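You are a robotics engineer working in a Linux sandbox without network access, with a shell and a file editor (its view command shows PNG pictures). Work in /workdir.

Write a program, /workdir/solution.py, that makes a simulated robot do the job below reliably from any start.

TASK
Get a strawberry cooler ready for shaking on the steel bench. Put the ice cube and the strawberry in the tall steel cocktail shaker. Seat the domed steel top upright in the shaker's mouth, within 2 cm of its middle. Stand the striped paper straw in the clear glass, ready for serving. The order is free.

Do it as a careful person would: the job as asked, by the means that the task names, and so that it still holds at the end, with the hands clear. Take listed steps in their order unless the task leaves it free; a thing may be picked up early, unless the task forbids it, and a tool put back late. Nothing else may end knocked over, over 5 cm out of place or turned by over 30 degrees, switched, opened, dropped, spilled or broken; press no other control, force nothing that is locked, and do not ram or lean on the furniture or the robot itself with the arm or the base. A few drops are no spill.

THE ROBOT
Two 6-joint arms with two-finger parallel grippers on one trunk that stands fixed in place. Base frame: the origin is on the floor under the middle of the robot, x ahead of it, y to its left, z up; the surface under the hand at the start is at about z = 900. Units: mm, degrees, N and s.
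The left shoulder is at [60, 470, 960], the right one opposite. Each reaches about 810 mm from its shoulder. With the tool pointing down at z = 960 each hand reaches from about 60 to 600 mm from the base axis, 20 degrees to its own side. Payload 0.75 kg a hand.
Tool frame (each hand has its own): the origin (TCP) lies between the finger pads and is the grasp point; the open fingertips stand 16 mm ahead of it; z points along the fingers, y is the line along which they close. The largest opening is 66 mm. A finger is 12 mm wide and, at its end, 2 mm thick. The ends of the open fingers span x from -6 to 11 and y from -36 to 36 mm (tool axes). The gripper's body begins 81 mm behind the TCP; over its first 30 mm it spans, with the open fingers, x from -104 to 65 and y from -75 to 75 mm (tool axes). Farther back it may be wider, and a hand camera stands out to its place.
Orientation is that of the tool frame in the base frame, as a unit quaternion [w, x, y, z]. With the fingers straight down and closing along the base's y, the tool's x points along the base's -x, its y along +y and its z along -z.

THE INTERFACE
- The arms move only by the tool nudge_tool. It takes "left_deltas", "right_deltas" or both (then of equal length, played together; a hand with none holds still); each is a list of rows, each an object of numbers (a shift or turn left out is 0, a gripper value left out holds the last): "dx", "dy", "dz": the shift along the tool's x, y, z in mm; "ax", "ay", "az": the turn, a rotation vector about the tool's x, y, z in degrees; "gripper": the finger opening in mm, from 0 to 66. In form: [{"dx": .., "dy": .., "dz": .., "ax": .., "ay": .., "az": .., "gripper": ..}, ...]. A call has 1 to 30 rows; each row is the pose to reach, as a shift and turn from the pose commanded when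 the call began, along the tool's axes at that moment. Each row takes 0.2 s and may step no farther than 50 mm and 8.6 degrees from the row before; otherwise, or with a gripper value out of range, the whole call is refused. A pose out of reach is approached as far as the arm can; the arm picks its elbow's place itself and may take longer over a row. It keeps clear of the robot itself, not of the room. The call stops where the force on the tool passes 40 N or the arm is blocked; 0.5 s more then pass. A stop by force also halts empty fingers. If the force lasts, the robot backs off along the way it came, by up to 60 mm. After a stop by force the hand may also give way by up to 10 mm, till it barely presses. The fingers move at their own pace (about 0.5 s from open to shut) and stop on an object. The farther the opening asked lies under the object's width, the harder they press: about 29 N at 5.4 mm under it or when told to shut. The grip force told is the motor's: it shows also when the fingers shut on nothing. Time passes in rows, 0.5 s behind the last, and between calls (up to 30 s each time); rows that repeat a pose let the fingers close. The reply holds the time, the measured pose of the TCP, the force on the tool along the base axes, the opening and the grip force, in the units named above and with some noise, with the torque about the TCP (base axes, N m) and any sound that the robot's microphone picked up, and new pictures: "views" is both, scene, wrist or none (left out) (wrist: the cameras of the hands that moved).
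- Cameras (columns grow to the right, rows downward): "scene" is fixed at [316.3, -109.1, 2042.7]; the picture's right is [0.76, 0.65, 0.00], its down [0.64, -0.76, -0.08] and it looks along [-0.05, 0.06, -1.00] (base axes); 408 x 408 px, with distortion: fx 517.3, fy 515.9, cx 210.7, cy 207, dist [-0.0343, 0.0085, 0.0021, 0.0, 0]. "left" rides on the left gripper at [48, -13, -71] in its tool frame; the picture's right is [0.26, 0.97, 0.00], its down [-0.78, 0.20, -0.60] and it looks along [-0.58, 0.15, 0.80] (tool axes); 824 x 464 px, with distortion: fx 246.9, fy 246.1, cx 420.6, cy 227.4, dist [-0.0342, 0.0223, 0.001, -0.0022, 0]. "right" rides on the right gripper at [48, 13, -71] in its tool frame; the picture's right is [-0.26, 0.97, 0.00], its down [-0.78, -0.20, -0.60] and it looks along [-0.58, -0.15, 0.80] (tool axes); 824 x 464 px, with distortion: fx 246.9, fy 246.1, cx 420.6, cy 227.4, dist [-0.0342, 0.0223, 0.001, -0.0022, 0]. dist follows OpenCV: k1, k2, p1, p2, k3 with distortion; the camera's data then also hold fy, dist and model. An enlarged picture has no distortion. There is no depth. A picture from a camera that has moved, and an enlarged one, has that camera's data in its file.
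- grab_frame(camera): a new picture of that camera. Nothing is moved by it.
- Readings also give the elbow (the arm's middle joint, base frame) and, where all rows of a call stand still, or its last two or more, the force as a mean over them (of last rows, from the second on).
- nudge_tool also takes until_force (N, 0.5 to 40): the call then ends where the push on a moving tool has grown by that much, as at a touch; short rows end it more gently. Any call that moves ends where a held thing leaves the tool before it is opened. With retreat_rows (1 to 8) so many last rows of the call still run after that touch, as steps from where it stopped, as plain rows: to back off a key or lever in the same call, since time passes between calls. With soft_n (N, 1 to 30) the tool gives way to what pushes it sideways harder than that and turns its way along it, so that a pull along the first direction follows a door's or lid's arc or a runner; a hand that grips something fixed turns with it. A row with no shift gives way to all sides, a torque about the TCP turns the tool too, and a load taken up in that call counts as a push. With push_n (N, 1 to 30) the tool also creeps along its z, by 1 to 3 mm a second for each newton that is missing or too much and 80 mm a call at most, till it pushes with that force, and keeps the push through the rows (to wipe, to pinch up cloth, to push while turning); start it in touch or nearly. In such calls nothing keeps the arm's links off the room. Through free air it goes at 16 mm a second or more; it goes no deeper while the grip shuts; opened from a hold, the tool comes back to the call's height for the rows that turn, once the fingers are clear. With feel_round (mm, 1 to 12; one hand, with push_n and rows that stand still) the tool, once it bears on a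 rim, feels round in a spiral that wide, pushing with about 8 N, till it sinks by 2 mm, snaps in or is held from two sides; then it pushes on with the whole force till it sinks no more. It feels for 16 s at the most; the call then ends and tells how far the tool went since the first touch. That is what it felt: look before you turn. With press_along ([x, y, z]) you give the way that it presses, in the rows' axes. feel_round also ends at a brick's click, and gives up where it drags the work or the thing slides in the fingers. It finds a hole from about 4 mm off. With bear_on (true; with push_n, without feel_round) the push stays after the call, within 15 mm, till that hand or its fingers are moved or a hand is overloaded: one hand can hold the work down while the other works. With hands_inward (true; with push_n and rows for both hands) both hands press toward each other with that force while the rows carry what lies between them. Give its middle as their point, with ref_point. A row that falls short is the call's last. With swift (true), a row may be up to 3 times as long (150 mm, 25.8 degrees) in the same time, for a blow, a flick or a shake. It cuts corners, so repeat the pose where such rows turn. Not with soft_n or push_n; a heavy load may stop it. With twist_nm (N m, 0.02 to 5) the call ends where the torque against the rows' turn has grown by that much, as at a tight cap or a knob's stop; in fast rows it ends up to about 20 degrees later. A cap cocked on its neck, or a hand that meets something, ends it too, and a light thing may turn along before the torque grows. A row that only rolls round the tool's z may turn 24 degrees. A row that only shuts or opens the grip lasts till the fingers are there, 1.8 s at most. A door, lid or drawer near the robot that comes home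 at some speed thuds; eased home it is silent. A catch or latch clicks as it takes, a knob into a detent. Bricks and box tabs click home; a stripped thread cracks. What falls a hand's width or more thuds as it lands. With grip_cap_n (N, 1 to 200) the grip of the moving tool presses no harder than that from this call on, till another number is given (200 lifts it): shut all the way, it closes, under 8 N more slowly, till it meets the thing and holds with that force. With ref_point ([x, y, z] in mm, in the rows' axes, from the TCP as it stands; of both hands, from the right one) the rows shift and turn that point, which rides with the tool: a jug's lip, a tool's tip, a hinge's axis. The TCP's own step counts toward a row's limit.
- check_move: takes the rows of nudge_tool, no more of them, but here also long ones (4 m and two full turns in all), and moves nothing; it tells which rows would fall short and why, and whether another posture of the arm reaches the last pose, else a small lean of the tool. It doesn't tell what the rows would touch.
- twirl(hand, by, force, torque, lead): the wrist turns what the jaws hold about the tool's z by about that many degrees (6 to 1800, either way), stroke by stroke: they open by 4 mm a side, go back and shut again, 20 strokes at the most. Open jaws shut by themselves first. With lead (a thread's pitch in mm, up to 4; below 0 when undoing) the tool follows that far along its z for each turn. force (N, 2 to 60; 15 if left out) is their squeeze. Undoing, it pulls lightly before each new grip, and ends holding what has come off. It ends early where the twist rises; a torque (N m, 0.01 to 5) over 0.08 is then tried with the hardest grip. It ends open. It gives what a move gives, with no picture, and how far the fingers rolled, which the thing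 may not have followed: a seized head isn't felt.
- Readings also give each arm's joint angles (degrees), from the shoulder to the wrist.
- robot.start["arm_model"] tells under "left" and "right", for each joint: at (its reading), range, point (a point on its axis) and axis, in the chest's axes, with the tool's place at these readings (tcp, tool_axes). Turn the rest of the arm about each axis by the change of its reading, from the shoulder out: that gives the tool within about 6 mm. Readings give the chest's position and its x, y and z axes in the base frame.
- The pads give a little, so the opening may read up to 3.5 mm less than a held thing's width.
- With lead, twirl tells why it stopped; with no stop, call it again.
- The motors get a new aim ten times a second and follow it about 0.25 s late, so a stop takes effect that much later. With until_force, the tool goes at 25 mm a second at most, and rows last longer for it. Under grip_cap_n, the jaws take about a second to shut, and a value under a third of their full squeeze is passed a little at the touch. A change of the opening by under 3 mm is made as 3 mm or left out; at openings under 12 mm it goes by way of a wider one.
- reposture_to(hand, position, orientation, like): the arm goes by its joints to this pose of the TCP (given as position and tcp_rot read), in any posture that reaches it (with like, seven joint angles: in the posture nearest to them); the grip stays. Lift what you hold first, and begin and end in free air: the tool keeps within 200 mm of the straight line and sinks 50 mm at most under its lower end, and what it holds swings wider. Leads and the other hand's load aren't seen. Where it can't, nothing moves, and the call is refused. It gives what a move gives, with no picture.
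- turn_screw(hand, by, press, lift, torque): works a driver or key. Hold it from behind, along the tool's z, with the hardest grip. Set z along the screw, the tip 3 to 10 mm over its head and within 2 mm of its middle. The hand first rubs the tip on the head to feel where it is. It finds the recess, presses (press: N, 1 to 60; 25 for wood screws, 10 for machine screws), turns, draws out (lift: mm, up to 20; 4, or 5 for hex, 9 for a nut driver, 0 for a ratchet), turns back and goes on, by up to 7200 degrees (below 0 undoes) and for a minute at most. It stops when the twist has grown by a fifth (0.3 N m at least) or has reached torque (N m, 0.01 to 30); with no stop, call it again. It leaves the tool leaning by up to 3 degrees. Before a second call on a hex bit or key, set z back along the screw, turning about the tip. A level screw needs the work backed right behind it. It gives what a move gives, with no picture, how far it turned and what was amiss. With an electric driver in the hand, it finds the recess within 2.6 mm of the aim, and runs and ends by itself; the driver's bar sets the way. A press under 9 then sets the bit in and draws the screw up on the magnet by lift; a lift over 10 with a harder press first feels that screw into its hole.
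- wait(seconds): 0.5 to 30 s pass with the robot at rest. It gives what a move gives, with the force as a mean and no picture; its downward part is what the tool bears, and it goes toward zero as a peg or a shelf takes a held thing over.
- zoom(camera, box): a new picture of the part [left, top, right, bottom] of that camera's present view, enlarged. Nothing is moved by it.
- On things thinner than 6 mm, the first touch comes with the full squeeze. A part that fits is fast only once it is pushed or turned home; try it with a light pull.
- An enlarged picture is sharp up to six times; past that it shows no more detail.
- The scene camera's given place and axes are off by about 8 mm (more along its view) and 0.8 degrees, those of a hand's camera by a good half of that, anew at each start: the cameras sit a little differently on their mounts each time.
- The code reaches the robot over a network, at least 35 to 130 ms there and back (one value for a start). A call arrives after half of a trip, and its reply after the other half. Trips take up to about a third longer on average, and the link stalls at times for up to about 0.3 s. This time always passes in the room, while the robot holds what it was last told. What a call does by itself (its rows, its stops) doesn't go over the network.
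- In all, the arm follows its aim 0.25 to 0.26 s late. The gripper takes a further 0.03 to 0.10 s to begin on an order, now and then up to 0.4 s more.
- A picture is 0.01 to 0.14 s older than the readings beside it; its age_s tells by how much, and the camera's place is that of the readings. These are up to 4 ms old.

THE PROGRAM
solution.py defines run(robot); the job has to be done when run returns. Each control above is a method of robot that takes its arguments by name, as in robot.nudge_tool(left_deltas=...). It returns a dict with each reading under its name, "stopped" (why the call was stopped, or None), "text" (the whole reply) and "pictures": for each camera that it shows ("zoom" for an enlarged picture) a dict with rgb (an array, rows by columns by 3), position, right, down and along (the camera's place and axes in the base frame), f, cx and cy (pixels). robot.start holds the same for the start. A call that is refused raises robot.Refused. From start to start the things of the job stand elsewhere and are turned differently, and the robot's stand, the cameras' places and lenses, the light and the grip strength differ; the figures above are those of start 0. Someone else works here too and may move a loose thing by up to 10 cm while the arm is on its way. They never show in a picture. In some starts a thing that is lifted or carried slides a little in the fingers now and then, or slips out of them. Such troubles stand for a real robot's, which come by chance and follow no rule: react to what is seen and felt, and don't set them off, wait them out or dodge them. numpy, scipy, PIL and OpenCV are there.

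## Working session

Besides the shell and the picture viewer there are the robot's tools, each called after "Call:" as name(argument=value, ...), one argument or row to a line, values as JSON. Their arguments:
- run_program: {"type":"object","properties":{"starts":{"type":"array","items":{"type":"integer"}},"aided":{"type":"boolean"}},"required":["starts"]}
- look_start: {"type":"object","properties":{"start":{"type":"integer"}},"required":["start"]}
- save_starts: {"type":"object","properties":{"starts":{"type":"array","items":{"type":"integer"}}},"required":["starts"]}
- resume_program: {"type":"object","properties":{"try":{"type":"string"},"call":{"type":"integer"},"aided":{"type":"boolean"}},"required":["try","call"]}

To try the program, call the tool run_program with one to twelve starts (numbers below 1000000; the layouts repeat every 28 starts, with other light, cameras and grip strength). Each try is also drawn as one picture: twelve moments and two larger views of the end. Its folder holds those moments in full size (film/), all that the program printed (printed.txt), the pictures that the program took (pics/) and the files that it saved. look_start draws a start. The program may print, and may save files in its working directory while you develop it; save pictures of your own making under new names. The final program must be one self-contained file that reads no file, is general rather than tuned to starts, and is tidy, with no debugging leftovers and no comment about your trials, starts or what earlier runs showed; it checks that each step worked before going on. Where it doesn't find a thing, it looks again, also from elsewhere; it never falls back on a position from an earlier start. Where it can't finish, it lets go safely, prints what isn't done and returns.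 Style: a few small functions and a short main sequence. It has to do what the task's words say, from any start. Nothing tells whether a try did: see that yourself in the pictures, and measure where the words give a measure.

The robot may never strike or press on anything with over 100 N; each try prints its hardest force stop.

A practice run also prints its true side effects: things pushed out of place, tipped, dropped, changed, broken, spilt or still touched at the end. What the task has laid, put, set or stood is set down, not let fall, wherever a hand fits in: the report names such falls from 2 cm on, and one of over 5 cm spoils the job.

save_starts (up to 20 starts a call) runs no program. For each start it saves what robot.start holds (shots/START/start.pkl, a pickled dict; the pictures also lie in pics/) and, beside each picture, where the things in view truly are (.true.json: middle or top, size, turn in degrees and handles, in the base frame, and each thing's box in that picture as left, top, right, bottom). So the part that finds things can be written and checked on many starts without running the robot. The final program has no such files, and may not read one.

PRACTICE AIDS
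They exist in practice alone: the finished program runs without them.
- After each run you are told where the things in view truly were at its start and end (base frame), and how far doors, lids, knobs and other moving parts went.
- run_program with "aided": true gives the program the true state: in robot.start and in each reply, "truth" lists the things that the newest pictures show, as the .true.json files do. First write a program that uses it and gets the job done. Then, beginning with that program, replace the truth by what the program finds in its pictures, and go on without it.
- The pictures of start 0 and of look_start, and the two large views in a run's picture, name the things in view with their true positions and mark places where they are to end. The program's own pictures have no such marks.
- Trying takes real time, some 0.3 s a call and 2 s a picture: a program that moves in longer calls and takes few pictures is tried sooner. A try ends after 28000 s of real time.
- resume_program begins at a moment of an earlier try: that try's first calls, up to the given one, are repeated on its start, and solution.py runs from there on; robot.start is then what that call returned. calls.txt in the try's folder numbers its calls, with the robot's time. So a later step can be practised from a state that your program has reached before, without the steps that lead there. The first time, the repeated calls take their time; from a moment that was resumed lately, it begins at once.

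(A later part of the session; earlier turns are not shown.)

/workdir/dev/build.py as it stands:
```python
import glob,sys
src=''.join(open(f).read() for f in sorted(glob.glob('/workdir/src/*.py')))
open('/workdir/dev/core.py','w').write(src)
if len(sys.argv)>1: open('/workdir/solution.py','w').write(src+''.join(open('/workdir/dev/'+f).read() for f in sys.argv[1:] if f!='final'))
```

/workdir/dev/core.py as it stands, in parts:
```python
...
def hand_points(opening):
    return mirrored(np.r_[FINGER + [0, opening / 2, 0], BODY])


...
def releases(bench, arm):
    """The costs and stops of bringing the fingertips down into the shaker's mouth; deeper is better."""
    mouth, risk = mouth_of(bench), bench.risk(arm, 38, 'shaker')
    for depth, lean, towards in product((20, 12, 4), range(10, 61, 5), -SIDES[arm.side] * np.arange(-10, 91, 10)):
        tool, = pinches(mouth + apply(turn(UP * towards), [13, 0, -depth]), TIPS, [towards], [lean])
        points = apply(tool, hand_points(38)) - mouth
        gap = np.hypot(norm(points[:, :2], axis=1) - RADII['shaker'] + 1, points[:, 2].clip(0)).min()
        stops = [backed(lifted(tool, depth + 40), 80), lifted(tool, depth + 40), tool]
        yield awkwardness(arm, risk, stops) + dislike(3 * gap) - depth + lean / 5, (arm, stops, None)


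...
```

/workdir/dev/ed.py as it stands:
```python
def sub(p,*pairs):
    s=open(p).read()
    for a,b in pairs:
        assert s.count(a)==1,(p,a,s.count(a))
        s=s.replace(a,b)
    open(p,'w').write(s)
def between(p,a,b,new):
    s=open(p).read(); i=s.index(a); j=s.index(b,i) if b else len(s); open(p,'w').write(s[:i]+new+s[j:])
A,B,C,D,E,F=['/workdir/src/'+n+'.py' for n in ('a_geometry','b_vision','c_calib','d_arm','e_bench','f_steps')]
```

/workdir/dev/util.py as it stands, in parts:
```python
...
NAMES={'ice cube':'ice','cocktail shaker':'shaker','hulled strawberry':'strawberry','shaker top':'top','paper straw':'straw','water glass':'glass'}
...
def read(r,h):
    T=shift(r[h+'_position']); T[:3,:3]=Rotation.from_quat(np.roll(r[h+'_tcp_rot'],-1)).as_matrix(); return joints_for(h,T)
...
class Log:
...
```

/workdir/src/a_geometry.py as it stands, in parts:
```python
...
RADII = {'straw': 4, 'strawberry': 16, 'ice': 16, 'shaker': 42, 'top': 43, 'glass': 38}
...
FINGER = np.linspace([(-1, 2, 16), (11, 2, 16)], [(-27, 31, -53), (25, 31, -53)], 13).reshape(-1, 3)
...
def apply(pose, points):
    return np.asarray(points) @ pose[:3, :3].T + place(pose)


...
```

```bash
cd /workdir && python3 - <<'E'
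import sys; sys.path.insert(0,'/workdir/dev')
from ed import *
sub(F,("""        points = apply(tool, hand_points(38)) - mouth
        gap = np.hypot(norm(points[:, :2], axis=1) - RADII['shaker'] + 1, points[:, 2].clip(0)).min()
""","""        points = apply(tool, hand_points(38)) - mouth
        gap = np.maximum(RADII['shaker'] - 1 - norm(points[:, :2], axis=1), points[:, 2]).min()
"""),("product((20, 12, 4), range(10, 61, 5)","product((19, 12, 5, -2), range(10, 61, 5)"))
E
time (python3 dev/fake.py 7 11 22 > dev/o1.txt 2>&1 & sleep 1; python3 dev/fake.py 13 23 26 > dev/o2.txt 2>&1; wait); tail -n 9 dev/o1.txt dev/o2.txt; python3 dev/build.py trace.py
```

```text
==> dev/o1.txt <==
7 16 shots [86s] ice:18(h44 l20)e100 haker:18(h30 l50)e60d-2 berry:19(h55 l20)e79 haker:18(h30 l50)e60d-2 top:9(h50 l60)e94 top:0(h34 l60)e64 strawL:8(h-3 l33)e66 straw:1(h-60 l72)e97 269s
11 16 shots [87s] ice:50(h17 l40)e76 haker:18(h50 l50)e60d-2 berry:30(h19 l10)e68 haker:18(h50 l50)e60d-2 top:9(h60 l60)e131 top:1(h40 l60)e64 strawL:13(h6 l33)e94 straw:1(h-30 l72)e130 280s
22 16 shots [85s] ice:19(h46 l20)e98 haker:17(h30 l50)e64d-2 berry:17(h36 l20)e97 haker:17(h30 l50)e64d-2 top:8(h40 l55)e97 top:1(h29 l55)e61 strawL:8(h-3 l33)e75 straw:1(h-10 l72)e107 269s

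==> dev/o2.txt <==
13 16 shots [87s] ice:11(h20 l20)e80 haker:7(h40 l40)e68d5 berry:7(h46 l20)e114 haker:7(h40 l40)e68d5 top:4(h10 l45)e112 top:1(h37 l45)e63 strawL:11(h-1 l33)e97 straw:1(h-20 l72)e124 271s
23 16 shots [87s] ice:256(h7 l20)e99 haker:255(h40 l55)e45d-2 berry:323(h55 l50)e51 haker:255(h40 l55)e45d-2 top:20(h10 l70)e104 top:5(h56 l70)e54 strawL:9(h0 l33)e85 straw:2(h-0 l72)e90 283s
26 16 shots [86s] ice:82(h53 l45)e96 haker:8(h40 l40)e65d5 berry:12(h48 l30)e95 haker:8(h40 l40)e65d5 top:5(h50 l50)e120 top:0(h38 l50)e67 strawL:10(h-6 l33)e81 straw:1(h-20 l72)e103 271s
real	0m27.409s
user	0m51.637s
sys	0m0.159s
```

```bash
cd /workdir && python3 - <<'E'
import sys; sys.path.insert(0,'/workdir/dev')
from ed import *
sub(F,("apply(tool, hand_points(38)) - mouth","apply(tool, FINGER + [0, 19, 0]) - mouth"))
E
python3 dev/fake.py 23 7; python3 dev/build.py trace.py
```

```text
23 16 shots [87s] ice:38(h7 l20)e99 haker:37(h40 l60)e54d-2 berryL:76(h-75 l30)e75 hakerL:65(h-40 l60)e48d-2 top:20(h10 l70)e104 top:5(h56 l70)e54 strawL:9(h0 l33)e85 straw:2(h0 l72)e90 284s
7 16 shots [86s] ice:18(h44 l20)e100 haker:18(h30 l50)e60d-2 berry:19(h55 l20)e79 haker:18(h30 l50)e60d-2 top:9(h50 l60)e94 top:0(h34 l60)e64 strawL:8(h-3 l33)e66 straw:1(h-60 l72)e97 269s
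```

Call:
run_program(
  starts=[1,3,7,11,23,26],
  aided=true,
)

```text
start 1: the program ran to its end; ended at 643 s after 349 calls; force stops 0; side effects: straw is still touched; picture: runs/026_start1/film.png
truly, at the start (base frame, mm): ice cube middle [345.0, -280.0, 912.0], turned -95.0 degrees; cocktail shaker middle [435.0, -88.0, 971.0], turned -103.0 degrees; hulled strawberry middle [305.0, -108.0, 916.0], turned 111.0 degrees; shaker top middle [447.0, -336.0, 946.0], turned -135.0 degrees; paper straw middle [319.0, -4.0, 904.0], turned -93.0 degrees; water glass top [422.0, 91.0, 912.0], turned 149.0 degrees; probe thermometer middle [452.0, 385.0, 909.0], turned -93.0 degrees; microwave door middle [561.0, 296.0, 1051.0], turned to 0.0 degrees (shut 0.0, open 100.0); mini oven door middle [579.0, -343.0, 1044.0], turned to -0.0 degrees (shut 0.0, open 88.0); mini oven temperature dial middle [554.0, -562.0, 1093.0], turned to 0.0 degrees (shut 0.0, open 270.0); soup bowl middle [417.0, 788.0, 926.0], turned -92.0 degrees; mini oven timer dial middle [554.0, -562.0, 994.0], turned to 0.0 degrees (shut 0.0, open 270.0); microwave time dial middle [524.0, 53.0, 1057.0], turned to 0.0 degrees (shut 0.0, open 330.0)
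truly, at the end (base frame, mm): cocktail shaker middle [428.0, -89.0, 971.0], turned -104.0 degrees; shaker top middle [428.0, -88.0, 1079.0], turned -113.0 degrees; paper straw middle [411.0, 119.0, 1126.0], turned 29.0 degrees; water glass top [422.0, 91.0, 912.0], turned 149.0 degrees; microwave time dial middle [524.0, 53.0, 1057.0], turned to 0.0 degrees (shut 0.0, open 330.0); mini oven door middle [579.0, -343.0, 1044.0], turned to -0.0 degrees (shut 0.0, open 88.0); microwave door middle [561.0, 296.0, 1051.0], turned to 0.0 degrees (shut 0.0, open 100.0); water glass middle [422.0, 91.0, 949.0], turned 149.0 degrees; microwave stop button middle [534.0, 75.0, 950.0], slid to -0.0 (shut 0.0, open 2.0); microwave start button middle [532.0, 31.0, 950.0], slid to -0.0 (shut 0.0, open 2.0); probe thermometer middle [452.0, 385.0, 909.0], turned -93.0 degrees
truly, parts that move: microwave door turns from 0 (shut) to 100 (open) degrees: 0 at the start, 0 to 0 on the way, 0 at the end; mini oven door turns from 0 (shut) to 88 (open) degrees: -0 at the start, -0 to -0 on the way, -0 at the end; mini oven temperature dial turns from 0 (shut) to 270 (open) degrees: 0 at the start, 0 to 0 on the way, 0 at the end; mini oven timer dial turns from 0 (shut) to 270 (open) degrees: 0 at the start, 0 to 0 on the way, 0 at the end; microwave time dial turns from 0 (shut) to 330 (open) degrees: 0 at the start, 0 to 0 on the way, 0 at the end; microwave stop button slides from 0 (shut) to 2 (open) mm: -0 at the start, -0 to -0 on the way, -0 at the end; microwave start button slides from 0 (shut) to 2 (open) mm: -0 at the start, -0 to -0 on the way, -0 at the end; microwave turntable turns from 0 (shut) to 90 (open) degrees: 0 at the start, 0 to 0 on the way, 0 at the end
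the shaker did not stay in sight
oses, step) for shot in shots)
                ~~~~~~~~^^^^^^^^^^^^^^^^^^^^^^^^^
  File "solution.py", line 289, in likeness
    light = sample(shot.light, pixels)
  File "solution.py", line 273, in sample
    return cv2.remap(image, np.float32(pixels[..., 0]), np.float32(pixels[..., 1]), how)
           ~~~~~~~~~^^^^^^^^^^^^^^^^^^^^^^^^^^^^^^^^^^^^^^^^^^^^^^^^^^^^^^^^^^^^^^^^^^^^
cv2.error: OpenCV(4.12.0) /io/opencv/modules/imgproc/src/imgwarp.cpp:1713: error: (-215:Assertion failed) dst.cols < SHRT_MAX && dst.rows < SHRT_MAX && src.cols < SHRT_MAX && src.rows < SHRT_MAX in function 'remap'

start 3: the program ran to its end; ended at 337 s after 176 calls; force stops 0; side effects: straw is still touched; picture: runs/026_start3/film.png
truly, at the start (base frame, mm): ice cube middle [313.0, -134.0, 912.0], turned 75.0 degrees; cocktail shaker middle [428.0, -79.0, 971.0], turned -20.0 degrees; hulled strawberry middle [325.0, -76.0, 916.0], turned -155.0 degrees; shaker top middle [378.0, -226.0, 946.0], turned 39.0 degrees; paper straw middle [333.0, 35.0, 904.0], turned -88.0 degrees; water glass top [436.0, 111.0, 912.0], turned -107.0 degrees; probe thermometer middle [435.0, 433.0, 909.0], turned -88.0 degrees; microwave door middle [551.0, 353.0, 1051.0], turned to 0.0 degrees (shut 0.0, open 100.0); mini oven temperature dial middle [612.0, -503.0, 1093.0], turned to 0.0 degrees (shut 0.0, open 270.0); mini oven timer dial middle [612.0, -503.0, 994.0], turned to 0.0 degrees (shut 0.0, open 270.0); mini oven door middle [619.0, -283.0, 1044.0], turned to -0.0 degrees (shut 0.0, open 88.0); soup bowl middle [367.0, 831.0, 926.0], turned -87.0 degrees; microwave time dial middle [533.0, 107.0, 1057.0], turned to 0.0 degrees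 (shut 0.0, open 330.0); water glass middle [436.0, 111.0, 949.0], turned -107.0 degrees
truly, at the end (base frame, mm): cocktail shaker middle [428.0, -78.0, 971.0], turned -20.0 degrees; shaker top middle [428.0, -78.0, 1078.0], turned 36.0 degrees; paper straw middle [411.0, 119.0, 1124.0], turned 61.0 degrees; water glass top [436.0, 111.0, 912.0], turned -107.0 degrees; microwave time dial middle [533.0, 107.0, 1057.0], turned to 0.0 degrees (shut 0.0, open 330.0); mini oven door middle [619.0, -283.0, 1044.0], turned to -0.0 degrees (shut 0.0, open 88.0); water glass middle [436.0, 111.0, 949.0], turned -107.0 degrees; microwave stop button middle [541.0, 130.0, 950.0], slid to -0.0 (shut 0.0, open 2.0); microwave start button middle [543.0, 86.0, 950.0], slid to -0.0 (shut 0.0, open 2.0); microwave door middle [551.0, 353.0, 1051.0], turned to 0.0 degrees (shut 0.0, open 100.0); probe thermometer middle [435.0, 433.0, 909.0], turned -88.0 degrees
truly, parts that move: microwave door turns from 0 (shut) to 100 (open) degrees: 0 at the start, 0 to 0 on the way, 0 at the end; mini oven temperature dial turns from 0 (shut) to 270 (open) degrees: 0 at the start, 0 to 0 on the way, 0 at the end; mini oven timer dial turns from 0 (shut) to 270 (open) degrees: 0 at the start, 0 to 0 on the way, 0 at the end; mini oven door turns from 0 (shut) to 88 (open) degrees: -0 at the start, -0 to -0 on the way, -0 at the end; microwave time dial turns from 0 (shut) to 330 (open) degrees: 0 at the start, 0 to 0 on the way, 0 at the end; microwave start button slides from 0 (shut) to 2 (open) mm: -0 at the start, -0 to -0 on the way, -0 at the end; microwave stop button slides from 0 (shut) to 2 (open) mm: -0 at the start, -0 to -0 on the way, -0 at the end; microwave turntable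 turns from 0 (shut) to 90 (open) degrees: 0 at the start, 0 to 0 on the way, 0 at the end
oses, step) for shot in shots)
                ~~~~~~~~^^^^^^^^^^^^^^^^^^^^^^^^^
  File "solution.py", line 289, in likeness
    light = sample(shot.light, pixels)
  File "solution.py", line 273, in sample
    return cv2.remap(image, np.float32(pixels[..., 0]), np.float32(pixels[..., 1]), how)
           ~~~~~~~~~^^^^^^^^^^^^^^^^^^^^^^^^^^^^^^^^^^^^^^^^^^^^^^^^^^^^^^^^^^^^^^^^^^^^
cv2.error: OpenCV(4.12.0) /io/opencv/modules/imgproc/src/imgwarp.cpp:1713: error: (-215:Assertion failed) dst.cols < SHRT_MAX && dst.rows < SHRT_MAX && src.cols < SHRT_MAX && src.rows < SHRT_MAX in function 'remap'

start 7: the program ran to its end; ended at 432 s after 214 calls; force stops 0; side effects: straw is still touched; picture: runs/026_start7/film.png
truly, at the start (base frame, mm): ice cube middle [457.0, -216.0, 912.0], turned -136.0 degrees; cocktail shaker middle [619.0, -139.0, 971.0], turned -176.0 degrees; hulled strawberry middle [493.0, -142.0, 916.0], turned -25.0 degrees; shaker top middle [606.0, -266.0, 946.0], turned -44.0 degrees; paper straw middle [508.0, 1.0, 904.0], turned -93.0 degrees; water glass top [549.0, 98.0, 912.0], turned -31.0 degrees; probe thermometer middle [645.0, 389.0, 909.0], turned -93.0 degrees
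truly, at the end (base frame, mm): cocktail shaker middle [619.0, -139.0, 971.0], turned -176.0 degrees; shaker top middle [619.0, -139.0, 1078.0], turned -64.0 degrees; paper straw middle [534.0, 121.0, 1127.0], turned 40.0 degrees; water glass top [549.0, 98.0, 912.0], turned -31.0 degrees; microwave time dial middle [713.0, 56.0, 1057.0], turned to 0.0 degrees (shut 0.0, open 330.0); water glass middle [549.0, 98.0, 949.0], turned -31.0 degrees; microwave door middle [753.0, 299.0, 1051.0], turned to 0.0 degrees (shut 0.0, open 100.0); mini oven door middle [764.0, -341.0, 1044.0], turned to -0.0 degrees (shut 0.0, open 88.0); microwave stop button middle [724.0, 77.0, 950.0], slid to -0.0 (shut 0.0, open 2.0); microwave start button middle [721.0, 33.0, 950.0], slid to -0.0 (shut 0.0, open 2.0); probe thermometer middle [645.0, 389.0, 909.0], turned -93.0 degrees
truly, parts that move: mini oven door turns from 0 (shut) to 88 (open) degrees: -0 at the start, -0 to -0 on the way, -0 at the end; microwave time dial turns from 0 (shut) to 330 (open) degrees: 0 at the start, 0 to 0 on the way, 0 at the end; microwave start button slides from 0 (shut) to 2 (open) mm: -0 at the start, -0 to -0 on the way, -0 at the end; microwave stop button slides from 0 (shut) to 2 (open) mm: -0 at the start, -0 to -0 on the way, -0 at the end; mini oven temperature dial turns from 0 (shut) to 270 (open) degrees: 0 at the start, 0 to 0 on the way, 0 at the end; microwave door turns from 0 (shut) to 100 (open) degrees: 0 at the start, 0 to 0 on the way, 0 at the end; microwave turntable turns from 0 (shut) to 90 (open) degrees: 0 at the start, 0 to 0 on the way, 0 at the end; mini oven timer dial turns from 0 (shut) to 270 (open) degrees: 0 at the start, 0 to 0 on the way, 0 at the end
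the straw is not in the fingers
oses, step) for shot in shots)
                ~~~~~~~~^^^^^^^^^^^^^^^^^^^^^^^^^
  File "solution.py", line 289, in likeness
    light = sample(shot.light, pixels)
  File "solution.py", line 273, in sample
    return cv2.remap(image, np.float32(pixels[..., 0]), np.float32(pixels[..., 1]), how)
           ~~~~~~~~~^^^^^^^^^^^^^^^^^^^^^^^^^^^^^^^^^^^^^^^^^^^^^^^^^^^^^^^^^^^^^^^^^^^^
cv2.error: OpenCV(4.12.0) /io/opencv/modules/imgproc/src/imgwarp.cpp:1713: error: (-215:Assertion failed) dst.cols < SHRT_MAX && dst.rows < SHRT_MAX && src.cols < SHRT_MAX && src.rows < SHRT_MAX in function 'remap'

start 11: the program ran to its end; ended at 667 s after 249 calls; force stops 0; side effects: straw on the floor; picture: runs/026_start11/film.png
truly, at the start (base frame, mm): ice cube middle [404.0, 15.0, 912.0], turned 17.0 degrees; cocktail shaker middle [505.0, 1.0, 971.0], turned -5.0 degrees; hulled strawberry middle [453.0, -103.0, 916.0], turned -151.0 degrees; shaker top middle [405.0, -211.0, 946.0], turned 130.0 degrees; paper straw middle [349.0, 60.0, 904.0], turned -84.0 degrees; water glass top [371.0, 129.0, 912.0], turned 89.0 degrees; probe thermometer middle [419.0, 465.0, 909.0], turned -84.0 degrees; microwave door middle [541.0, 394.0, 1051.0], turned to 0.0 degrees (shut 0.0, open 100.0); mini oven temperature dial middle [670.0, -455.0, 1093.0], turned to 0.0 degrees (shut 0.0, open 270.0); mini oven timer dial middle [670.0, -455.0, 994.0], turned to 0.0 degrees (shut 0.0, open 270.0); water glass middle [371.0, 129.0, 949.0], turned 89.0 degrees; microwave time dial middle [542.0, 148.0, 1057.0], turned to 0.0 degrees (shut 0.0, open 330.0); microwave stop button middle [549.0, 171.0, 950.0], slid to -0.0 (shut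 0.0, open 2.0); mini oven door middle [660.0, -234.0, 1044.0], turned to -0.0 degrees (shut 0.0, open 88.0)
truly, at the end (base frame, mm): cocktail shaker middle [506.0, 4.0, 971.0], turned -4.0 degrees; shaker top middle [506.0, 4.0, 1079.0], turned 119.0 degrees; paper straw middle [298.0, -27.0, 29.0], turned 165.0 degrees; water glass top [371.0, 129.0, 912.0], turned 89.0 degrees; probe thermometer middle [419.0, 465.0, 909.0], turned -84.0 degrees; microwave door middle [541.0, 394.0, 1051.0], turned to 0.0 degrees (shut 0.0, open 100.0); water glass middle [371.0, 129.0, 949.0], turned 89.0 degrees; microwave time dial middle [542.0, 148.0, 1057.0], turned to 0.0 degrees (shut 0.0, open 330.0); mini oven temperature dial middle [670.0, -455.0, 1093.0], turned to 0.0 degrees (shut 0.0, open 270.0); microwave stop button middle [549.0, 171.0, 950.0], slid to -0.0 (shut 0.0, open 2.0)
truly, parts that move: microwave door turns from 0 (shut) to 100 (open) degrees: 0 at the start, 0 to 0 on the way, 0 at the end; mini oven temperature dial turns from 0 (shut) to 270 (open) degrees: 0 at the start, 0 to 0 on the way, 0 at the end; mini oven timer dial turns from 0 (shut) to 270 (open) degrees: 0 at the start, 0 to 0 on the way, 0 at the end; microwave time dial turns from 0 (shut) to 330 (open) degrees: 0 at the start, 0 to 0 on the way, 0 at the end; microwave stop button slides from 0 (shut) to 2 (open) mm: -0 at the start, -0 to -0 on the way, -0 at the end; mini oven door turns from 0 (shut) to 88 (open) degrees: -0 at the start, -0 to -0 on the way, -0 at the end; microwave start button slides from 0 (shut) to 2 (open) mm: -0 at the start, -0 to -0 on the way, -0 at the end; microwave turntable turns from 0 (shut) to 90 (open) degrees: 0 at the start, 0 to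 0 on the way, 0 at the end
the straw is not in the fingers
the straw was not found

start 23: the program ran to its end; ended at 486 s after 207 calls; force stops 4, the hardest at 40 N; side effects: none; picture: runs/026_start23/film.png
truly, at the start (base frame, mm): ice cube middle [472.0, -241.0, 912.0], turned 97.0 degrees; cocktail shaker middle [581.0, -8.0, 971.0], turned -87.0 degrees; hulled strawberry middle [500.0, 99.0, 916.0], turned -115.0 degrees; shaker top middle [538.0, -152.0, 946.0], turned -96.0 degrees; paper straw middle [475.0, 56.0, 904.0], turned -90.0 degrees; water glass top [617.0, 178.0, 912.0], turned -136.0 degrees; probe thermometer middle [591.0, 450.0, 909.0], turned -90.0 degrees; microwave door middle [704.0, 366.0, 1051.0], turned to -0.0 degrees (shut 0.0, open 100.0); mini oven temperature dial middle [734.0, -492.0, 1093.0], turned to 0.0 degrees (shut 0.0, open 270.0)
truly, at the end (base frame, mm): ice cube middle [591.0, -16.0, 916.0], turned 121.0 degrees; cocktail shaker middle [581.0, -7.0, 971.0], turned -87.0 degrees; hulled strawberry middle [570.0, 0.0, 920.0], turned -174.0 degrees; shaker top middle [538.0, -152.0, 946.0], turned -96.0 degrees; paper straw middle [527.0, 78.0, 904.0], turned -90.0 degrees; water glass top [617.0, 178.0, 912.0], turned -136.0 degrees; probe thermometer middle [591.0, 450.0, 909.0], turned -90.0 degrees
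truly, parts that move: microwave door turns from 0 (shut) to 100 (open) degrees: -0 at the start, -0 to -0 on the way, -0 at the end; mini oven temperature dial turns from 0 (shut) to 270 (open) degrees: 0 at the start, 0 to 0 on the way, 0 at the end; mini oven door turns from 0 (shut) to 88 (open) degrees: -0 at the start, -0 to -0 on the way, -0 at the end; microwave time dial turns from 0 (shut) to 330 (open) degrees: 0 at the start, 0 to 0 on the way, 0 at the end; microwave start button slides from 0 (shut) to 2 (open) mm: -0 at the start, -0 to -0 on the way, -0 at the end; mini oven timer dial turns from 0 (shut) to 270 (open) degrees: 0 at the start, 0 to 0 on the way, 0 at the end; microwave stop button slides from 0 (shut) to 2 (open) mm: -0 at the start, -0 to -0 on the way, -0 at the end; microwave turntable turns from 0 (shut) to 90 (open) degrees: 0 at the start, 0 to 0 on the way, 0 at the end
the left arm stopped: stopped in row 5 (left hand): the force on the tool passed its limit at 40 N (the readings are from after the stop); the commanded pose is now the measured one
the left arm stopped: stopped in row 5 (left hand): the force on the tool passed its limit at 40 N (the readings are from after the stop); the commanded pose is now the measured one
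the left arm stopped: stopped in row 5 (left hand): the force on the tool passed its limit at 40 N (the readings are from after the stop); the commanded pose is now the measured one
the left arm stopped: stopped in row 5 (left hand): the force on the tool passed its limit at 40 N (the readings are from after the stop); the commanded pose is now the measured one
the straw is not in the fingers
the straw is not in the fingers

start 26: the program ran to its end; ended at 408 s after 221 calls; force stops 0; side effects: straw is still touched; picture: runs/026_start26/film.png
truly, at the start (base frame, mm): ice cube middle [460.0, -53.0, 912.0], turned -117.0 degrees; cocktail shaker middle [542.0, -109.0, 971.0], turned -62.0 degrees; hulled strawberry middle [442.0, -104.0, 916.0], turned 28.0 degrees; shaker top middle [475.0, -297.0, 946.0], turned 142.0 degrees; paper straw middle [405.0, -10.0, 904.0], turned -96.0 degrees; water glass top [494.0, 72.0, 912.0], turned 77.0 degrees; mini oven temperature dial middle [609.0, -581.0, 1093.0], turned to 0.0 degrees (shut 0.0, open 270.0); probe thermometer middle [560.0, 371.0, 909.0], turned -96.0 degrees; mini oven timer dial middle [609.0, -581.0, 994.0], turned to 0.0 degrees (shut 0.0, open 270.0); mini oven door middle [646.0, -364.0, 1044.0], turned to -0.0 degrees (shut 0.0, open 88.0); microwave door middle [664.0, 276.0, 1051.0], turned to 0.0 degrees (shut 0.0, open 100.0)
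truly, at the end (base frame, mm): cocktail shaker middle [543.0, -108.0, 971.0], turned -62.0 degrees; shaker top middle [543.0, -108.0, 1078.0], turned -180.0 degrees; paper straw middle [471.0, 80.0, 1122.0], turned 60.0 degrees; water glass top [494.0, 72.0, 912.0], turned 77.0 degrees; microwave time dial middle [613.0, 35.0, 1057.0], turned to 0.0 degrees (shut 0.0, open 330.0); water glass middle [494.0, 72.0, 949.0], turned 77.0 degrees; mini oven door middle [646.0, -364.0, 1044.0], turned to -0.0 degrees (shut 0.0, open 88.0); microwave stop button middle [624.0, 56.0, 950.0], slid to -0.0 (shut 0.0, open 2.0); microwave start button middle [620.0, 12.0, 950.0], slid to -0.0 (shut 0.0, open 2.0); microwave door middle [664.0, 276.0, 1051.0], turned to 0.0 degrees (shut 0.0, open 100.0); probe thermometer middle [560.0, 371.0, 909.0], turned -96.0 degrees; mini oven timer dial middle [609.0, -581.0, 994.0], turned to 0.0 degrees (shut 0.0, open 270.0)
truly, parts that move: mini oven temperature dial turns from 0 (shut) to 270 (open) degrees: 0 at the start, 0 to 0 on the way, 0 at the end; mini oven timer dial turns from 0 (shut) to 270 (open) degrees: 0 at the start, 0 to 0 on the way, 0 at the end; mini oven door turns from 0 (shut) to 88 (open) degrees: -0 at the start, -0 to -0 on the way, -0 at the end; microwave door turns from 0 (shut) to 100 (open) degrees: 0 at the start, 0 to 0 on the way, 0 at the end; microwave time dial turns from 0 (shut) to 330 (open) degrees: 0 at the start, 0 to 0 on the way, 0 at the end; microwave start button slides from 0 (shut) to 2 (open) mm: -0 at the start, -0 to -0 on the way, -0 at the end; microwave stop button slides from 0 (shut) to 2 (open) mm: -0 at the start, -0 to -0 on the way, -0 at the end; microwave turntable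 turns from 0 (shut) to 90 (open) degrees: 0 at the start, 0 to 0 on the way, 0 at the end
oses, step) for shot in shots)
                ~~~~~~~~^^^^^^^^^^^^^^^^^^^^^^^^^
  File "solution.py", line 289, in likeness
    light = sample(shot.light, pixels)
  File "solution.py", line 273, in sample
    return cv2.remap(image, np.float32(pixels[..., 0]), np.float32(pixels[..., 1]), how)
           ~~~~~~~~~^^^^^^^^^^^^^^^^^^^^^^^^^^^^^^^^^^^^^^^^^^^^^^^^^^^^^^^^^^^^^^^^^^^^
cv2.error: OpenCV(4.12.0) /io/opencv/modules/imgproc/src/imgwarp.cpp:1713: error: (-215:Assertion failed) dst.cols < SHRT_MAX && dst.rows < SHRT_MAX && src.cols < SHRT_MAX && src.rows < SHRT_MAX in function 'remap'
```

```bash
cd /workdir && for s in 1 3 7 11 23 26; do echo "== $s"; grep -h "LOST\|TROUBLE\|STOP\|truth moved\|heard" runs/026_start$s/trace.txt | grep -v "moved ice\|moved strawberry\|thud" | cut -c1-125 | head -16; done
```

```text
== 1
[37 96s] LOST top [13] score 0.22 vis 0.57 err [-3.5 -0.6  0.5]
[94 218s] LOST shaker [37] score 0.17 vis 0.39 err [-0.3  0.4 -0.4]
[112 251s] LOST shaker [43] score 0.05 vis 0.39 err [ 0.2 -0.1  0.2]
[126 278s] LOST shaker [49] score 0.19 vis 0.39 err [-1.2 -0.9 -0.2]
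[144 310s] LOST shaker [55] score 0.02 vis 0.39 err [ 0.4 -0.5  0.4]
[158 336s] LOST shaker [61] score 0.07 vis 0.38 err [ 0.1 -0.5  0.3]
[158 336s] TROUBLE the shaker did not stay in sight
[194 399s] LOST shaker [71] score 0.20 vis 0.38 err [-0.3  0.2 -0.4]
[208 426s] LOST shaker [77] score 0.04 vis 0.38 err [-0.5 -1.   0.1]
[234 472s]   truth moved top [447.0, -336.0, 946.0] [427.0, -254.0, 946.0] 0
[235 472s] LOST top [88] score 0.05 vis 0.59 err [ 16.5 -81.3  -0.5]
[279 538s]   truth moved shaker [436.0, -89.0, 971.0] [427.0, -88.0, 971.0] 0
== 3
== 7
[149 285s] LOST straw [55] score -0.14 vis 1.00 err [-0.4 -0.2 -0.6]
[178 352s] TROUBLE the straw is not in the fingers
== 11
[208 401s] TROUBLE the straw is not in the fingers
[232 541s]   truth moved straw [195.0, 40.0, 870.0] [298.0, -31.0, 30.0] 75
[248 653s] TROUBLE the straw was not found
== 23
[96 215s] STOP stopped in row 5 (left hand): the force on the tool passed its limit at 40 N (the readings are from after the 
[96 215s] TROUBLE the left arm stopped: stopped in row 5 (left hand): the force on the tool passed its limit at 40 N (the rea
[97 217s] STOP stopped in row 5 (left hand): the force on the tool passed its limit at 40 N (the readings are from after the 
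[97 217s] TROUBLE the left arm stopped: stopped in row 5 (left hand): the force on the tool passed its limit at 40 N (the rea
[98 219s] STOP stopped in row 5 (left hand): the force on the tool passed its limit at 40 N (the readings are from after the 
[98 219s] TROUBLE the left arm stopped: stopped in row 5 (left hand): the force on the tool passed its limit at 40 N (the rea
[99 220s] STOP stopped in row 5 (left hand): the force on the tool passed its limit at 40 N (the readings are from after the 
[99 220s] TROUBLE the left arm stopped: stopped in row 5 (left hand): the force on the tool passed its limit at 40 N (the rea
[140 336s]   truth moved straw [475.0, 56.0, 904.0] [527.0, 78.0, 904.0] 90
[141 336s] LOST straw [52] score 0.04 vis 1.00 err [-54.  -21.8  -0.2]
[163 390s] TROUBLE the straw is not in the fingers
[203 475s] TROUBLE the straw is not in the fingers
== 26
[62 160s] LOST shaker [25] score 0.06 vis 0.37 err [-2.7 -1.6  0.8]
[78 188s] LOST shaker [31] score 0.09 vis 0.37 err [-2.  -1.6 -0.1]
[120 252s] LOST shaker [46] score 0.13 vis 0.37 err [-1.9 -1.5 -0.3]
```

```bash
cd /workdir && t(){ awk -v a=$2 -v b=$3 '{n=substr($1,2)+0} n>=a&&n<=b' runs/$1/trace.txt | cut -c1-${4:-135}; }; cat > dev/tr.sh <<'E'
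awk -v a=$2 -v b=$3 '{n=substr($1,2)+0} n>=a&&n<=b' /workdir/runs/$1/trace.txt | cut -c1-${4:-135}
E
t 026_start23 88 99; echo; t 026_start7 143 149;  t 026_start7 160 179; echo;  t 026_start11 194 212
```

```text
[91 208s] move left [ 587.  -13. 1052.] h-40 l60 off [0.1 0.5 1.9] [-4.3, 2.8, 3.0]
[92 208s] confirm shaker [34] score 1.04 vis 0.37 err [-0.1  0.1 -0.4]
[93 210s]   truth moved ice [588.0, -15.0, 916.0] [591.0, -16.0, 916.0] 90
[93 210s]    heard: thud
[93 210s] grip left 36.90 -> 37.00 0.00
[94 212s] move left [ 587.  -12. 1114.] h-40 l60 off [1.  0.1 0.1] [-25.4, 25.5, -13.5]
[95 214s] grip left 66 -> 65.90 0.10
[96 215s] STOP stopped in row 5 (left hand): the force on the tool passed its limit at 40 N (the readings are from after the stop); the
[96 215s] TROUBLE the left arm stopped: stopped in row 5 (left hand): the force on the tool passed its limit at 40 N (the readings are 
[97 217s] STOP stopped in row 5 (left hand): the force on the tool passed its limit at 40 N (the readings are from after the stop); the
[97 217s] TROUBLE the left arm stopped: stopped in row 5 (left hand): the force on the tool passed its limit at 40 N (the readings are 
[98 219s] STOP stopped in row 5 (left hand): the force on the tool passed its limit at 40 N (the readings are from after the stop); the
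[98 219s] TROUBLE the left arm stopped: stopped in row 5 (left hand): the force on the tool passed its limit at 40 N (the readings are 
[99 220s] STOP stopped in row 5 (left hand): the force on the tool passed its limit at 40 N (the readings are from after the stop); the
[99 220s] TROUBLE the left arm stopped: stopped in row 5 (left hand): the force on the tool passed its limit at 40 N (the readings are 

[143 279s] move left [ 352.    9. 1019.] h-4 l33 off [ 0.4  0.9 -1. ] [-0.6, 4.2, 2.7]
[144 279s] confirm straw [53] score 0.76 vis 1.00 err [ 1.   0.  -0.6]
[145 281s] move left [393.   6. 956.] h-4 l33 off [0.2 1.6 1.2] [2.3, -5.8, 6.9]
[146 281s] confirm straw [54] score 0.77 vis 1.00 err [ 1.   0.2 -0.6]
[148 285s] move left [415.   4. 923.] h-4 l33 off [ 1.  -0.7  1.7] [5.4, -12.4, -4.4]
[149 285s] LOST straw [55] score -0.14 vis 1.00 err [-0.4 -0.2 -0.6]
[160 321s] move left [393.   5. 957.] h-4 l33 off [ 1.3 -0.   1.7] [-0.2, -1.7, 6.2]
[161 321s] confirm straw [59] score 0.84 vis 1.00 err [ 0.5  0.1 -0.1]
[162 323s] move left [415.   3. 923.] h-4 l33 off [0.5 0.3 0.1] [-12.2, 19.8, 0.0]
[163 323s] confirm straw [60] score 0.78 vis 1.00 err [ 0.3  0.1 -0.4]
[165 326s] move left [423.   3. 910.] h-4 l33 off [ 1.1 -0.5 -0.5] [0.0, -1.0, 4.9]
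[166 326s] confirm straw [61] score 0.75 vis 1.00 err [ 1.3 -0.1 -0.2]
[167 329s] grip left 7.90 -> 8.20 0.10
[168 330s] grip left 13 -> 13.30 0.10
[169 332s] grip left 7.90 -> 7.80 0.10
[170 334s] grip left 18 -> 17.90 0.00
[171 340s] grip left 7.70 -> 7.80 0.20
[172 341s] grip left 23 -> 23.00 0.00
[173 344s] grip left 7.70 -> 8.60 0.00
[174 345s] grip left 15 -> 14.40 0.00
[175 347s] grip left 7.70 -> 7.80 0.10
[176 348s] grip left 20 -> 19.90 0.00
[177 351s] grip left 7.70 -> 7.80 1.10
[178 352s] move left [424.   2. 950.] h-4 l33 off [-0.2 -0.9  0.9] [-1.1, 2.7, -9.4]
[178 352s] TROUBLE the straw is not in the fingers
[179 354s] grip left 27.80 -> 27.70 0.10

[194 372s] grip left 7.50 -> 8.10 0.00
[195 373s] grip left 21 -> 21.00 0.10
[196 375s] grip left 7.50 -> 6.70 1.30
[197 376s] move left [269.  54. 948.] h6 l33 off [ 0.1  0.6 -1.5] [0.2, 2.4, -8.6]
[197 376s] plan to set down the straw 0.95
[199 389s] travel left [ 329.  158. 1205.] h-30 l72 off [-2.  -2.5 -3.6] cost 17.60
[199 389s] plan to look 7.84
[200 394s] travel right [ 124.  -26. 1181.] h32 l55 off [ 0.4 -0.2 -4.9] cost 9.75
[202 394s] plan to look 7.93
[203 397s] travel right [ 237. -130. 1181.] h62 l55 off [1.1 0.6 0.8] cost 9.23
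[205 397s] plan to look 7.84
[206 401s] travel right [ 387. -163. 1181.] h92 l55 off [ 0.9 -2.9  5. ] cost 9.23
[208 401s] TROUBLE the straw is not in the fingers
[209 403s] grip left 26.20 -> 26.30 0.10
[210 404s] move left [ 278.  184. 1221.] h-30 l72 off [ 0.9 -0.4 -1.2] [5.7, -11.2, 7.3]
[211 407s] grip left 66 -> 66.10 0.20
```

```bash
cd /workdir && cat > dev/calls.py <<'E'
from util import *
L=Log(sys.argv[1]); lo,hi=int(sys.argv[2]),int(sys.argv[3]); name=sys.argv[4]
for n,(k,kw,r) in enumerate(L.calls):
    if lo<=n+1<=hi and k=='nudge_tool':
        side=sys.argv[5] if len(sys.argv)>5 else 'left' if 'left_deltas' in kw else 'right'
        t={NAMES.get(x['name']):x for x in r.get('truth',[])}.get(name,{}); d=kw.get(side+'_deltas',[{}])
        print(n+1,r['time'],len(d),d[-1].get('gripper',''),'w',r[side+'_grip_width'],'f',r[side+'_finger_force'],np.round(r[side+'_position']),read(r,side)[1:3].round(),np.round(r[side+'_ft_force']),t.get('centre'),t.get('tilt'),t.get('yaw'))
E
python3 dev/calls.py 026_start23 94 100 shaker; echo; python3 dev/calls.py 026_start7 177 180 straw; echo; python3 dev/calls.py 026_start11 195 210 straw left; grep -h "grip left 7" runs/026_start{1,3,7,11,26}/trace.txt | awk '{printf "%s>%s/%s ",$5,$7,$8; if ($8>1) print ""}'; grep -h "grip left 7" runs/026_start23/trace.txt | awk '{printf "%s>%s/%s ",$5,$7,$8; if ($8>1) print ""}'
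```

```text
94 211.6 6  w 37.0 f 0.0 [ 585.  -16. 1114.] [44. 30.] [-25.  26. -14.] [581.0, -7.0, 971.0] 0 -87.0
95 213.8 3 66.0 w 65.9 f 0.1 [ 584.  -17. 1114.] [44. 30.] [-5.  4. -3.] [581.0, -7.0, 971.0] 0 -87.0
96 215.4 24  w 65.9 f 0.1 [ 581.  -14. 1109.] [43. 34.] [-25.  25. -13.] [581.0, -7.0, 971.0] 0 -87.0
97 217.1 24  w 65.9 f 0.1 [ 578.  -10. 1114.] [41. 35.] [-23.  22. -12.] [581.0, -7.0, 971.0] 0 -87.0
98 218.7 24  w 65.9 f 0.0 [ 575.   -8. 1111.] [40. 39.] [-24.  23. -12.] [581.0, -7.0, 971.0] 0 -87.0
99 220.3 24  w 65.9 f 0.0 [ 570.   -2. 1115.] [38. 41.] [-21.  21. -11.] [581.0, -7.0, 971.0] 0 -87.0
100 225.6 23  w 65.9 f 0.0 [ 253.  404. 1165.] [-32. 100.] [ 9. -6. 10.] [581.0, -7.0, 971.0] 0 -87.0

177 350.6 3 7.7 w 7.8 f 1.1 [429.  22. 902.] [39. 67.] [ 2. -2.  6.] [508.0, 1.0, 904.0] 90 -93.0
178 352.4 6  w 7.8 f 0.4 [428.  19. 943.] [37. 62.] [-1.  3. -9.] [507.0, -1.0, 946.0] 91 -94.0
179 353.8 3 27.8 w 27.7 f 0.1 [428.  19. 945.] [36. 62.] [ 6. -8. -5.] [507.0, -1.0, 904.0] 90 -93.0
180 355.6 6  w 27.7 f 0.1 [394.  20. 994.] [31. 62.] [ -0.   3. -10.] [507.0, -1.0, 904.0] 90 -93.0

195 373.1 3 21.0 w 21.0 f 0.1 [267.  62. 903.] [23. 94.] [-0. -2.  4.] [349.0, 58.0, 904.0] 90 -85.0
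196 374.9 3 7.5 w 6.7 f 1.3 [267.  62. 903.] [23. 94.] [-0. -3.  4.] [349.0, 58.0, 904.0] 90 -85.0
197 376.5 5  w 6.4 f 1.4 [267.  61. 941.] [20. 91.] [ 0.  2. -9.] [349.0, 59.0, 937.0] 86 -86.0
198 383.0 28  w 6.2 f 0.1 [ 325.  100. 1189.] [ 1. 76.] [  5. -18.  10.] [210.0, 41.0, 873.0] 112 -78.0
199 389.2 28  w 6.2 f 0.0 [ 330.  162. 1195.] [-22. 112.] [  3. -13.   7.] [209.0, 41.0, 873.0] 111 -78.0
200 393.7 1  w 6.2 f 0.0 [ 330.  162. 1195.] [-22. 112.] [  3. -13.   6.] [209.0, 41.0, 873.0] 111 -78.0
203 397.2 1  w 6.2 f 0.0 [ 330.  162. 1195.] [-22. 112.] [  3. -13.   6.] [208.0, 41.0, 873.0] 111 -78.0
206 400.6 1  w 6.2 f 0.1 [ 330.  162. 1195.] [-22. 112.] [  3. -14.   6.] [208.0, 41.0, 872.0] 111 -78.0
209 402.6 3 26.2 w 26.3 f 0.1 [ 330.  162. 1195.] [-22. 112.] [1. 2. 0.] [207.0, 41.0, 872.0] 111 -78.0
210 404.4 6  w 26.3 f 0.1 [ 280.  189. 1211.] [-31. 114.] [  6. -11.   7.] [207.0, 41.0, 872.0] 111 -78.0
7.90>8.00/0.10 7.90>8.40/0.10 7.90>7.60/3.50 
7.90>8.00/0.10 7.90>7.90/0.10 7.80>8.20/0.10 7.80>7.90/0.10 7.80>7.70/0.50 7.60>7.60/2.00 
7.90>8.20/0.10 7.90>7.80/0.10 7.70>7.80/0.20 7.70>8.60/0.00 7.70>7.80/0.10 7.70>7.80/1.10 
7.90>8.20/0.10 7.90>8.60/0.00 7.90>7.40/1.40 
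7.90>7.80/0.00 7.70>7.80/0.00 7.70>8.10/0.10 7.70>7.60/1.00 7.50>7.60/0.70 7.50>8.40/0.00 7.50>8.40/0.20 7.50>7.80/0.00 7.50>7.80/0.00 7.50>8.10/0.00 7.50>8.10/0.20 7.50>7.60/0.10 7.50>7.60/0.10 7.50>7.00/0.10 7.50>7.80/0.20 7.50>6.70/0.60 7.50>7.60/0.10 7.50>7.00/0.10 7.50>8.10/0.00 7.50>8.10/0.00 7.50>7.80/0.00 7.50>7.60/0.00 7.50>7.30/0.20 7.50>8.40/0.00 7.50>7.00/0.10 7.50>8.10/0.00 7.50>6.70/1.30 
7.90>8.40/0.00 7.90>8.70/0.10 7.90>7.80/0.60 7.70>7.30/5.00 
7.90>27.30/3.30 
7.90>18.60/1.60 
```

```bash
cd /workdir && ls runs/010_start0; for d in runs/0{06,07,08,09,10,11,12,13,14,15,16}_start0; do echo "== $d $(wc -l < $d/calls.txt)"; tail -c 500 $d/printed.txt | cut -c1-200 | tail -4; done; ls runs/026_start1; head -3 runs/026_start1/calls.txt | cut -c1-200
```

```text
calls.txt
film
film.png
printed.txt
solution.py
== runs/006_start0 71
.0], 'size': [84.0, 82.0, 142.0], 'yaw': 126.0, 'tilt': 0, 'foot_top_z': [900.0, 1042.0]}, {'name': 'shaker top', 'centre': [448.0, -79.0, 1078.0], 'size': [86.0, 84.0, 93.0], 'yaw': 99.0, 'tilt': 0, 
== runs/007_start0 32
grip 24 w 24.0 0.0 None []
   open [('paper straw', [424.0, 154.0, 1000.0], 31)]
out [ 414.  178. 1137.] [-0.5  0.3 -2.3] w 24.0 0.1 [-0.1, 0.0, -7.9]
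   out [('paper straw', [424.0, 154.0, 1000.0], 31)]
== runs/008_start0 27
lift [ 253.   10. 1012.] [-1.2  1.9  1.6] w 7.3 3.1 [-0.6, -4.6, 8.0]
7.3 3.4 | 7.3 3.8 | 7.3 3.5 | [{'name': 'paper straw', 'centre': [331.0, 6.0, 1003.0], 'size': [8.0, 8.0, 200.0], 'yaw': -94.0, 'tilt': 88, 'foot_top_z': [996.0, 1010.0]}]
down [253.  10. 913.] [ 1.3 -0.4 -0.5] w 7.5 3.6 [0.9, -4.6, 6.5]
grip 25 w 25.3 0.0 None []
== runs/009_start0 52
grip 0 w 5.3 4.2 None []
5.3 3.6 | 5.3 4.4 | 5.3 3.6 | 5.3 3.8 | grip 25 w 25.3 0.0 None []
grip 0 w 5.3 4.4 None []
5.3 3.8 | 5.3 4.6 | 5.3 4.4 | 5.3 4.4 | grip 25 w 25.3 0.0 None []
== runs/010_start0 80
6.2 16.3 [(6.6, 0.1), (6.6, 0.0), (6.6, 0.1), (6.6, 0.0)]
6.0 15.6 [(6.0, 1.8), (6.0, 2.7), (6.0, 2.0), (6.0, 2.3)]
5.7 16.0 [(6.1, 0.1), (6.1, 0.1), (6.1, 0.1), (6.1, 0.2)]
5.4 16.2 [(5.4, 2.7), (5.4, 2.2), (5.4, 2.6), (5.4, 3.1)]
== runs/011_start0 19
3 24>7.1/3.8(2.2) 33>6.3/4.4(3.5) 17>6.3/4.4(1.8) 33>5.3/4.4(3.5)
== runs/012_start0 127
(2.3) 17>7.0/1.1(1.6) 34>7.8/0.1(2.8)
6.6 25>7.5/0.0(2.2) 16>6.0/10.6(1.6) 26>7.0/1.4(2.8) 30>7.8/0.1(2.6) 26>6.6/2.3(2.1) 33>7.7/0.0(2.6) 15>6.5/4.0(1.4) 24>6.5/0.1(2.4) 24>5.8/2.2(2.0) 15>6.0/0.7(1.6)
6.2 27>6.1/0.2(2.4) 31>6.3/0.1(2.6) 26>5.8/3.0(2.4) 20>6.8/0.0(1.8) 31>7.7/0.0(2.7) 25>7.0/0.1(2.1) 24>6.1/0.2(2.2) 29>6.5/0.0(2.9) 17>7.0/0.0(1.6) 30>6.1/0.4(2.5)
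5.5 28>5.8/1.7(2.4) 30>6.1/0.0(2.4) 18>6.5/0.1(1.8) 30>5.8/2.6(3.1) 18>6.0/1.6(6.0) 16>6.1/0.1(1.6) 31>6.1/0.1(3.1) 31>5.1/25.5(3.1)
== runs/013_start0 92
  File "solution.py", line 130, in <lambda>
    f=lambda r,t0:'%.2f:%.1f/%.1f'%(r['time']-t0,r['left_grip_width'],r['left_finger_force'])
                                    ~^^^^^^^^
KeyError: 'time'
== runs/014_start0 319
capped, short calls
4.50:0.0/0.0 w5.60:0.0/0.0 w6.70:0.0/0.2 w7.80:0.0/0.1 n8.50:0.0/0.0 n9.30:0.0/0.0 n10.10:0.0/0.1 n10.90:0.0/0.1 n11.70:0.0/0.1 n12.50:0.0/0.0 n13.30:0.0/0.0 n14.00:0.0/0.1 n14.80:0.0/0.1 n15.60:0.0/0
== runs/015_start0 51
16.0/0.0>6.1/0.8>6.1/1.0
29.9/0.0>6.3/1.1>6.3/0.8
29.9/0.0>6.3/0.9>6.3/0.8
29.9/0.2>6.3/1.0>6.3/1.0
== runs/016_start0 111
0/0.1 19.0>7.7/0.0 21.8>7.7/0.5 18.5>7.5/0.9 21.4>7.5/1.3 25.5>8.3/0.0 22.3>7.7/0.0 17.7>8.0/0.1 15.0>7.1/3.3 17.2>7.7/0.1 19.7>7.3/1.2 24.3>8.7/0.0 22.6>7.1/2.7 17.2>7.3/1.5 25.3>8.7/0.0 19.6>7.8/0.0
calls.txt
film
film.png
log.pkl
pics
printed.txt
solution.py
trace.txt
1 4.2 s nudge_tool
2 6.2 s nudge_tool
3 6.3 s grab_frame
```

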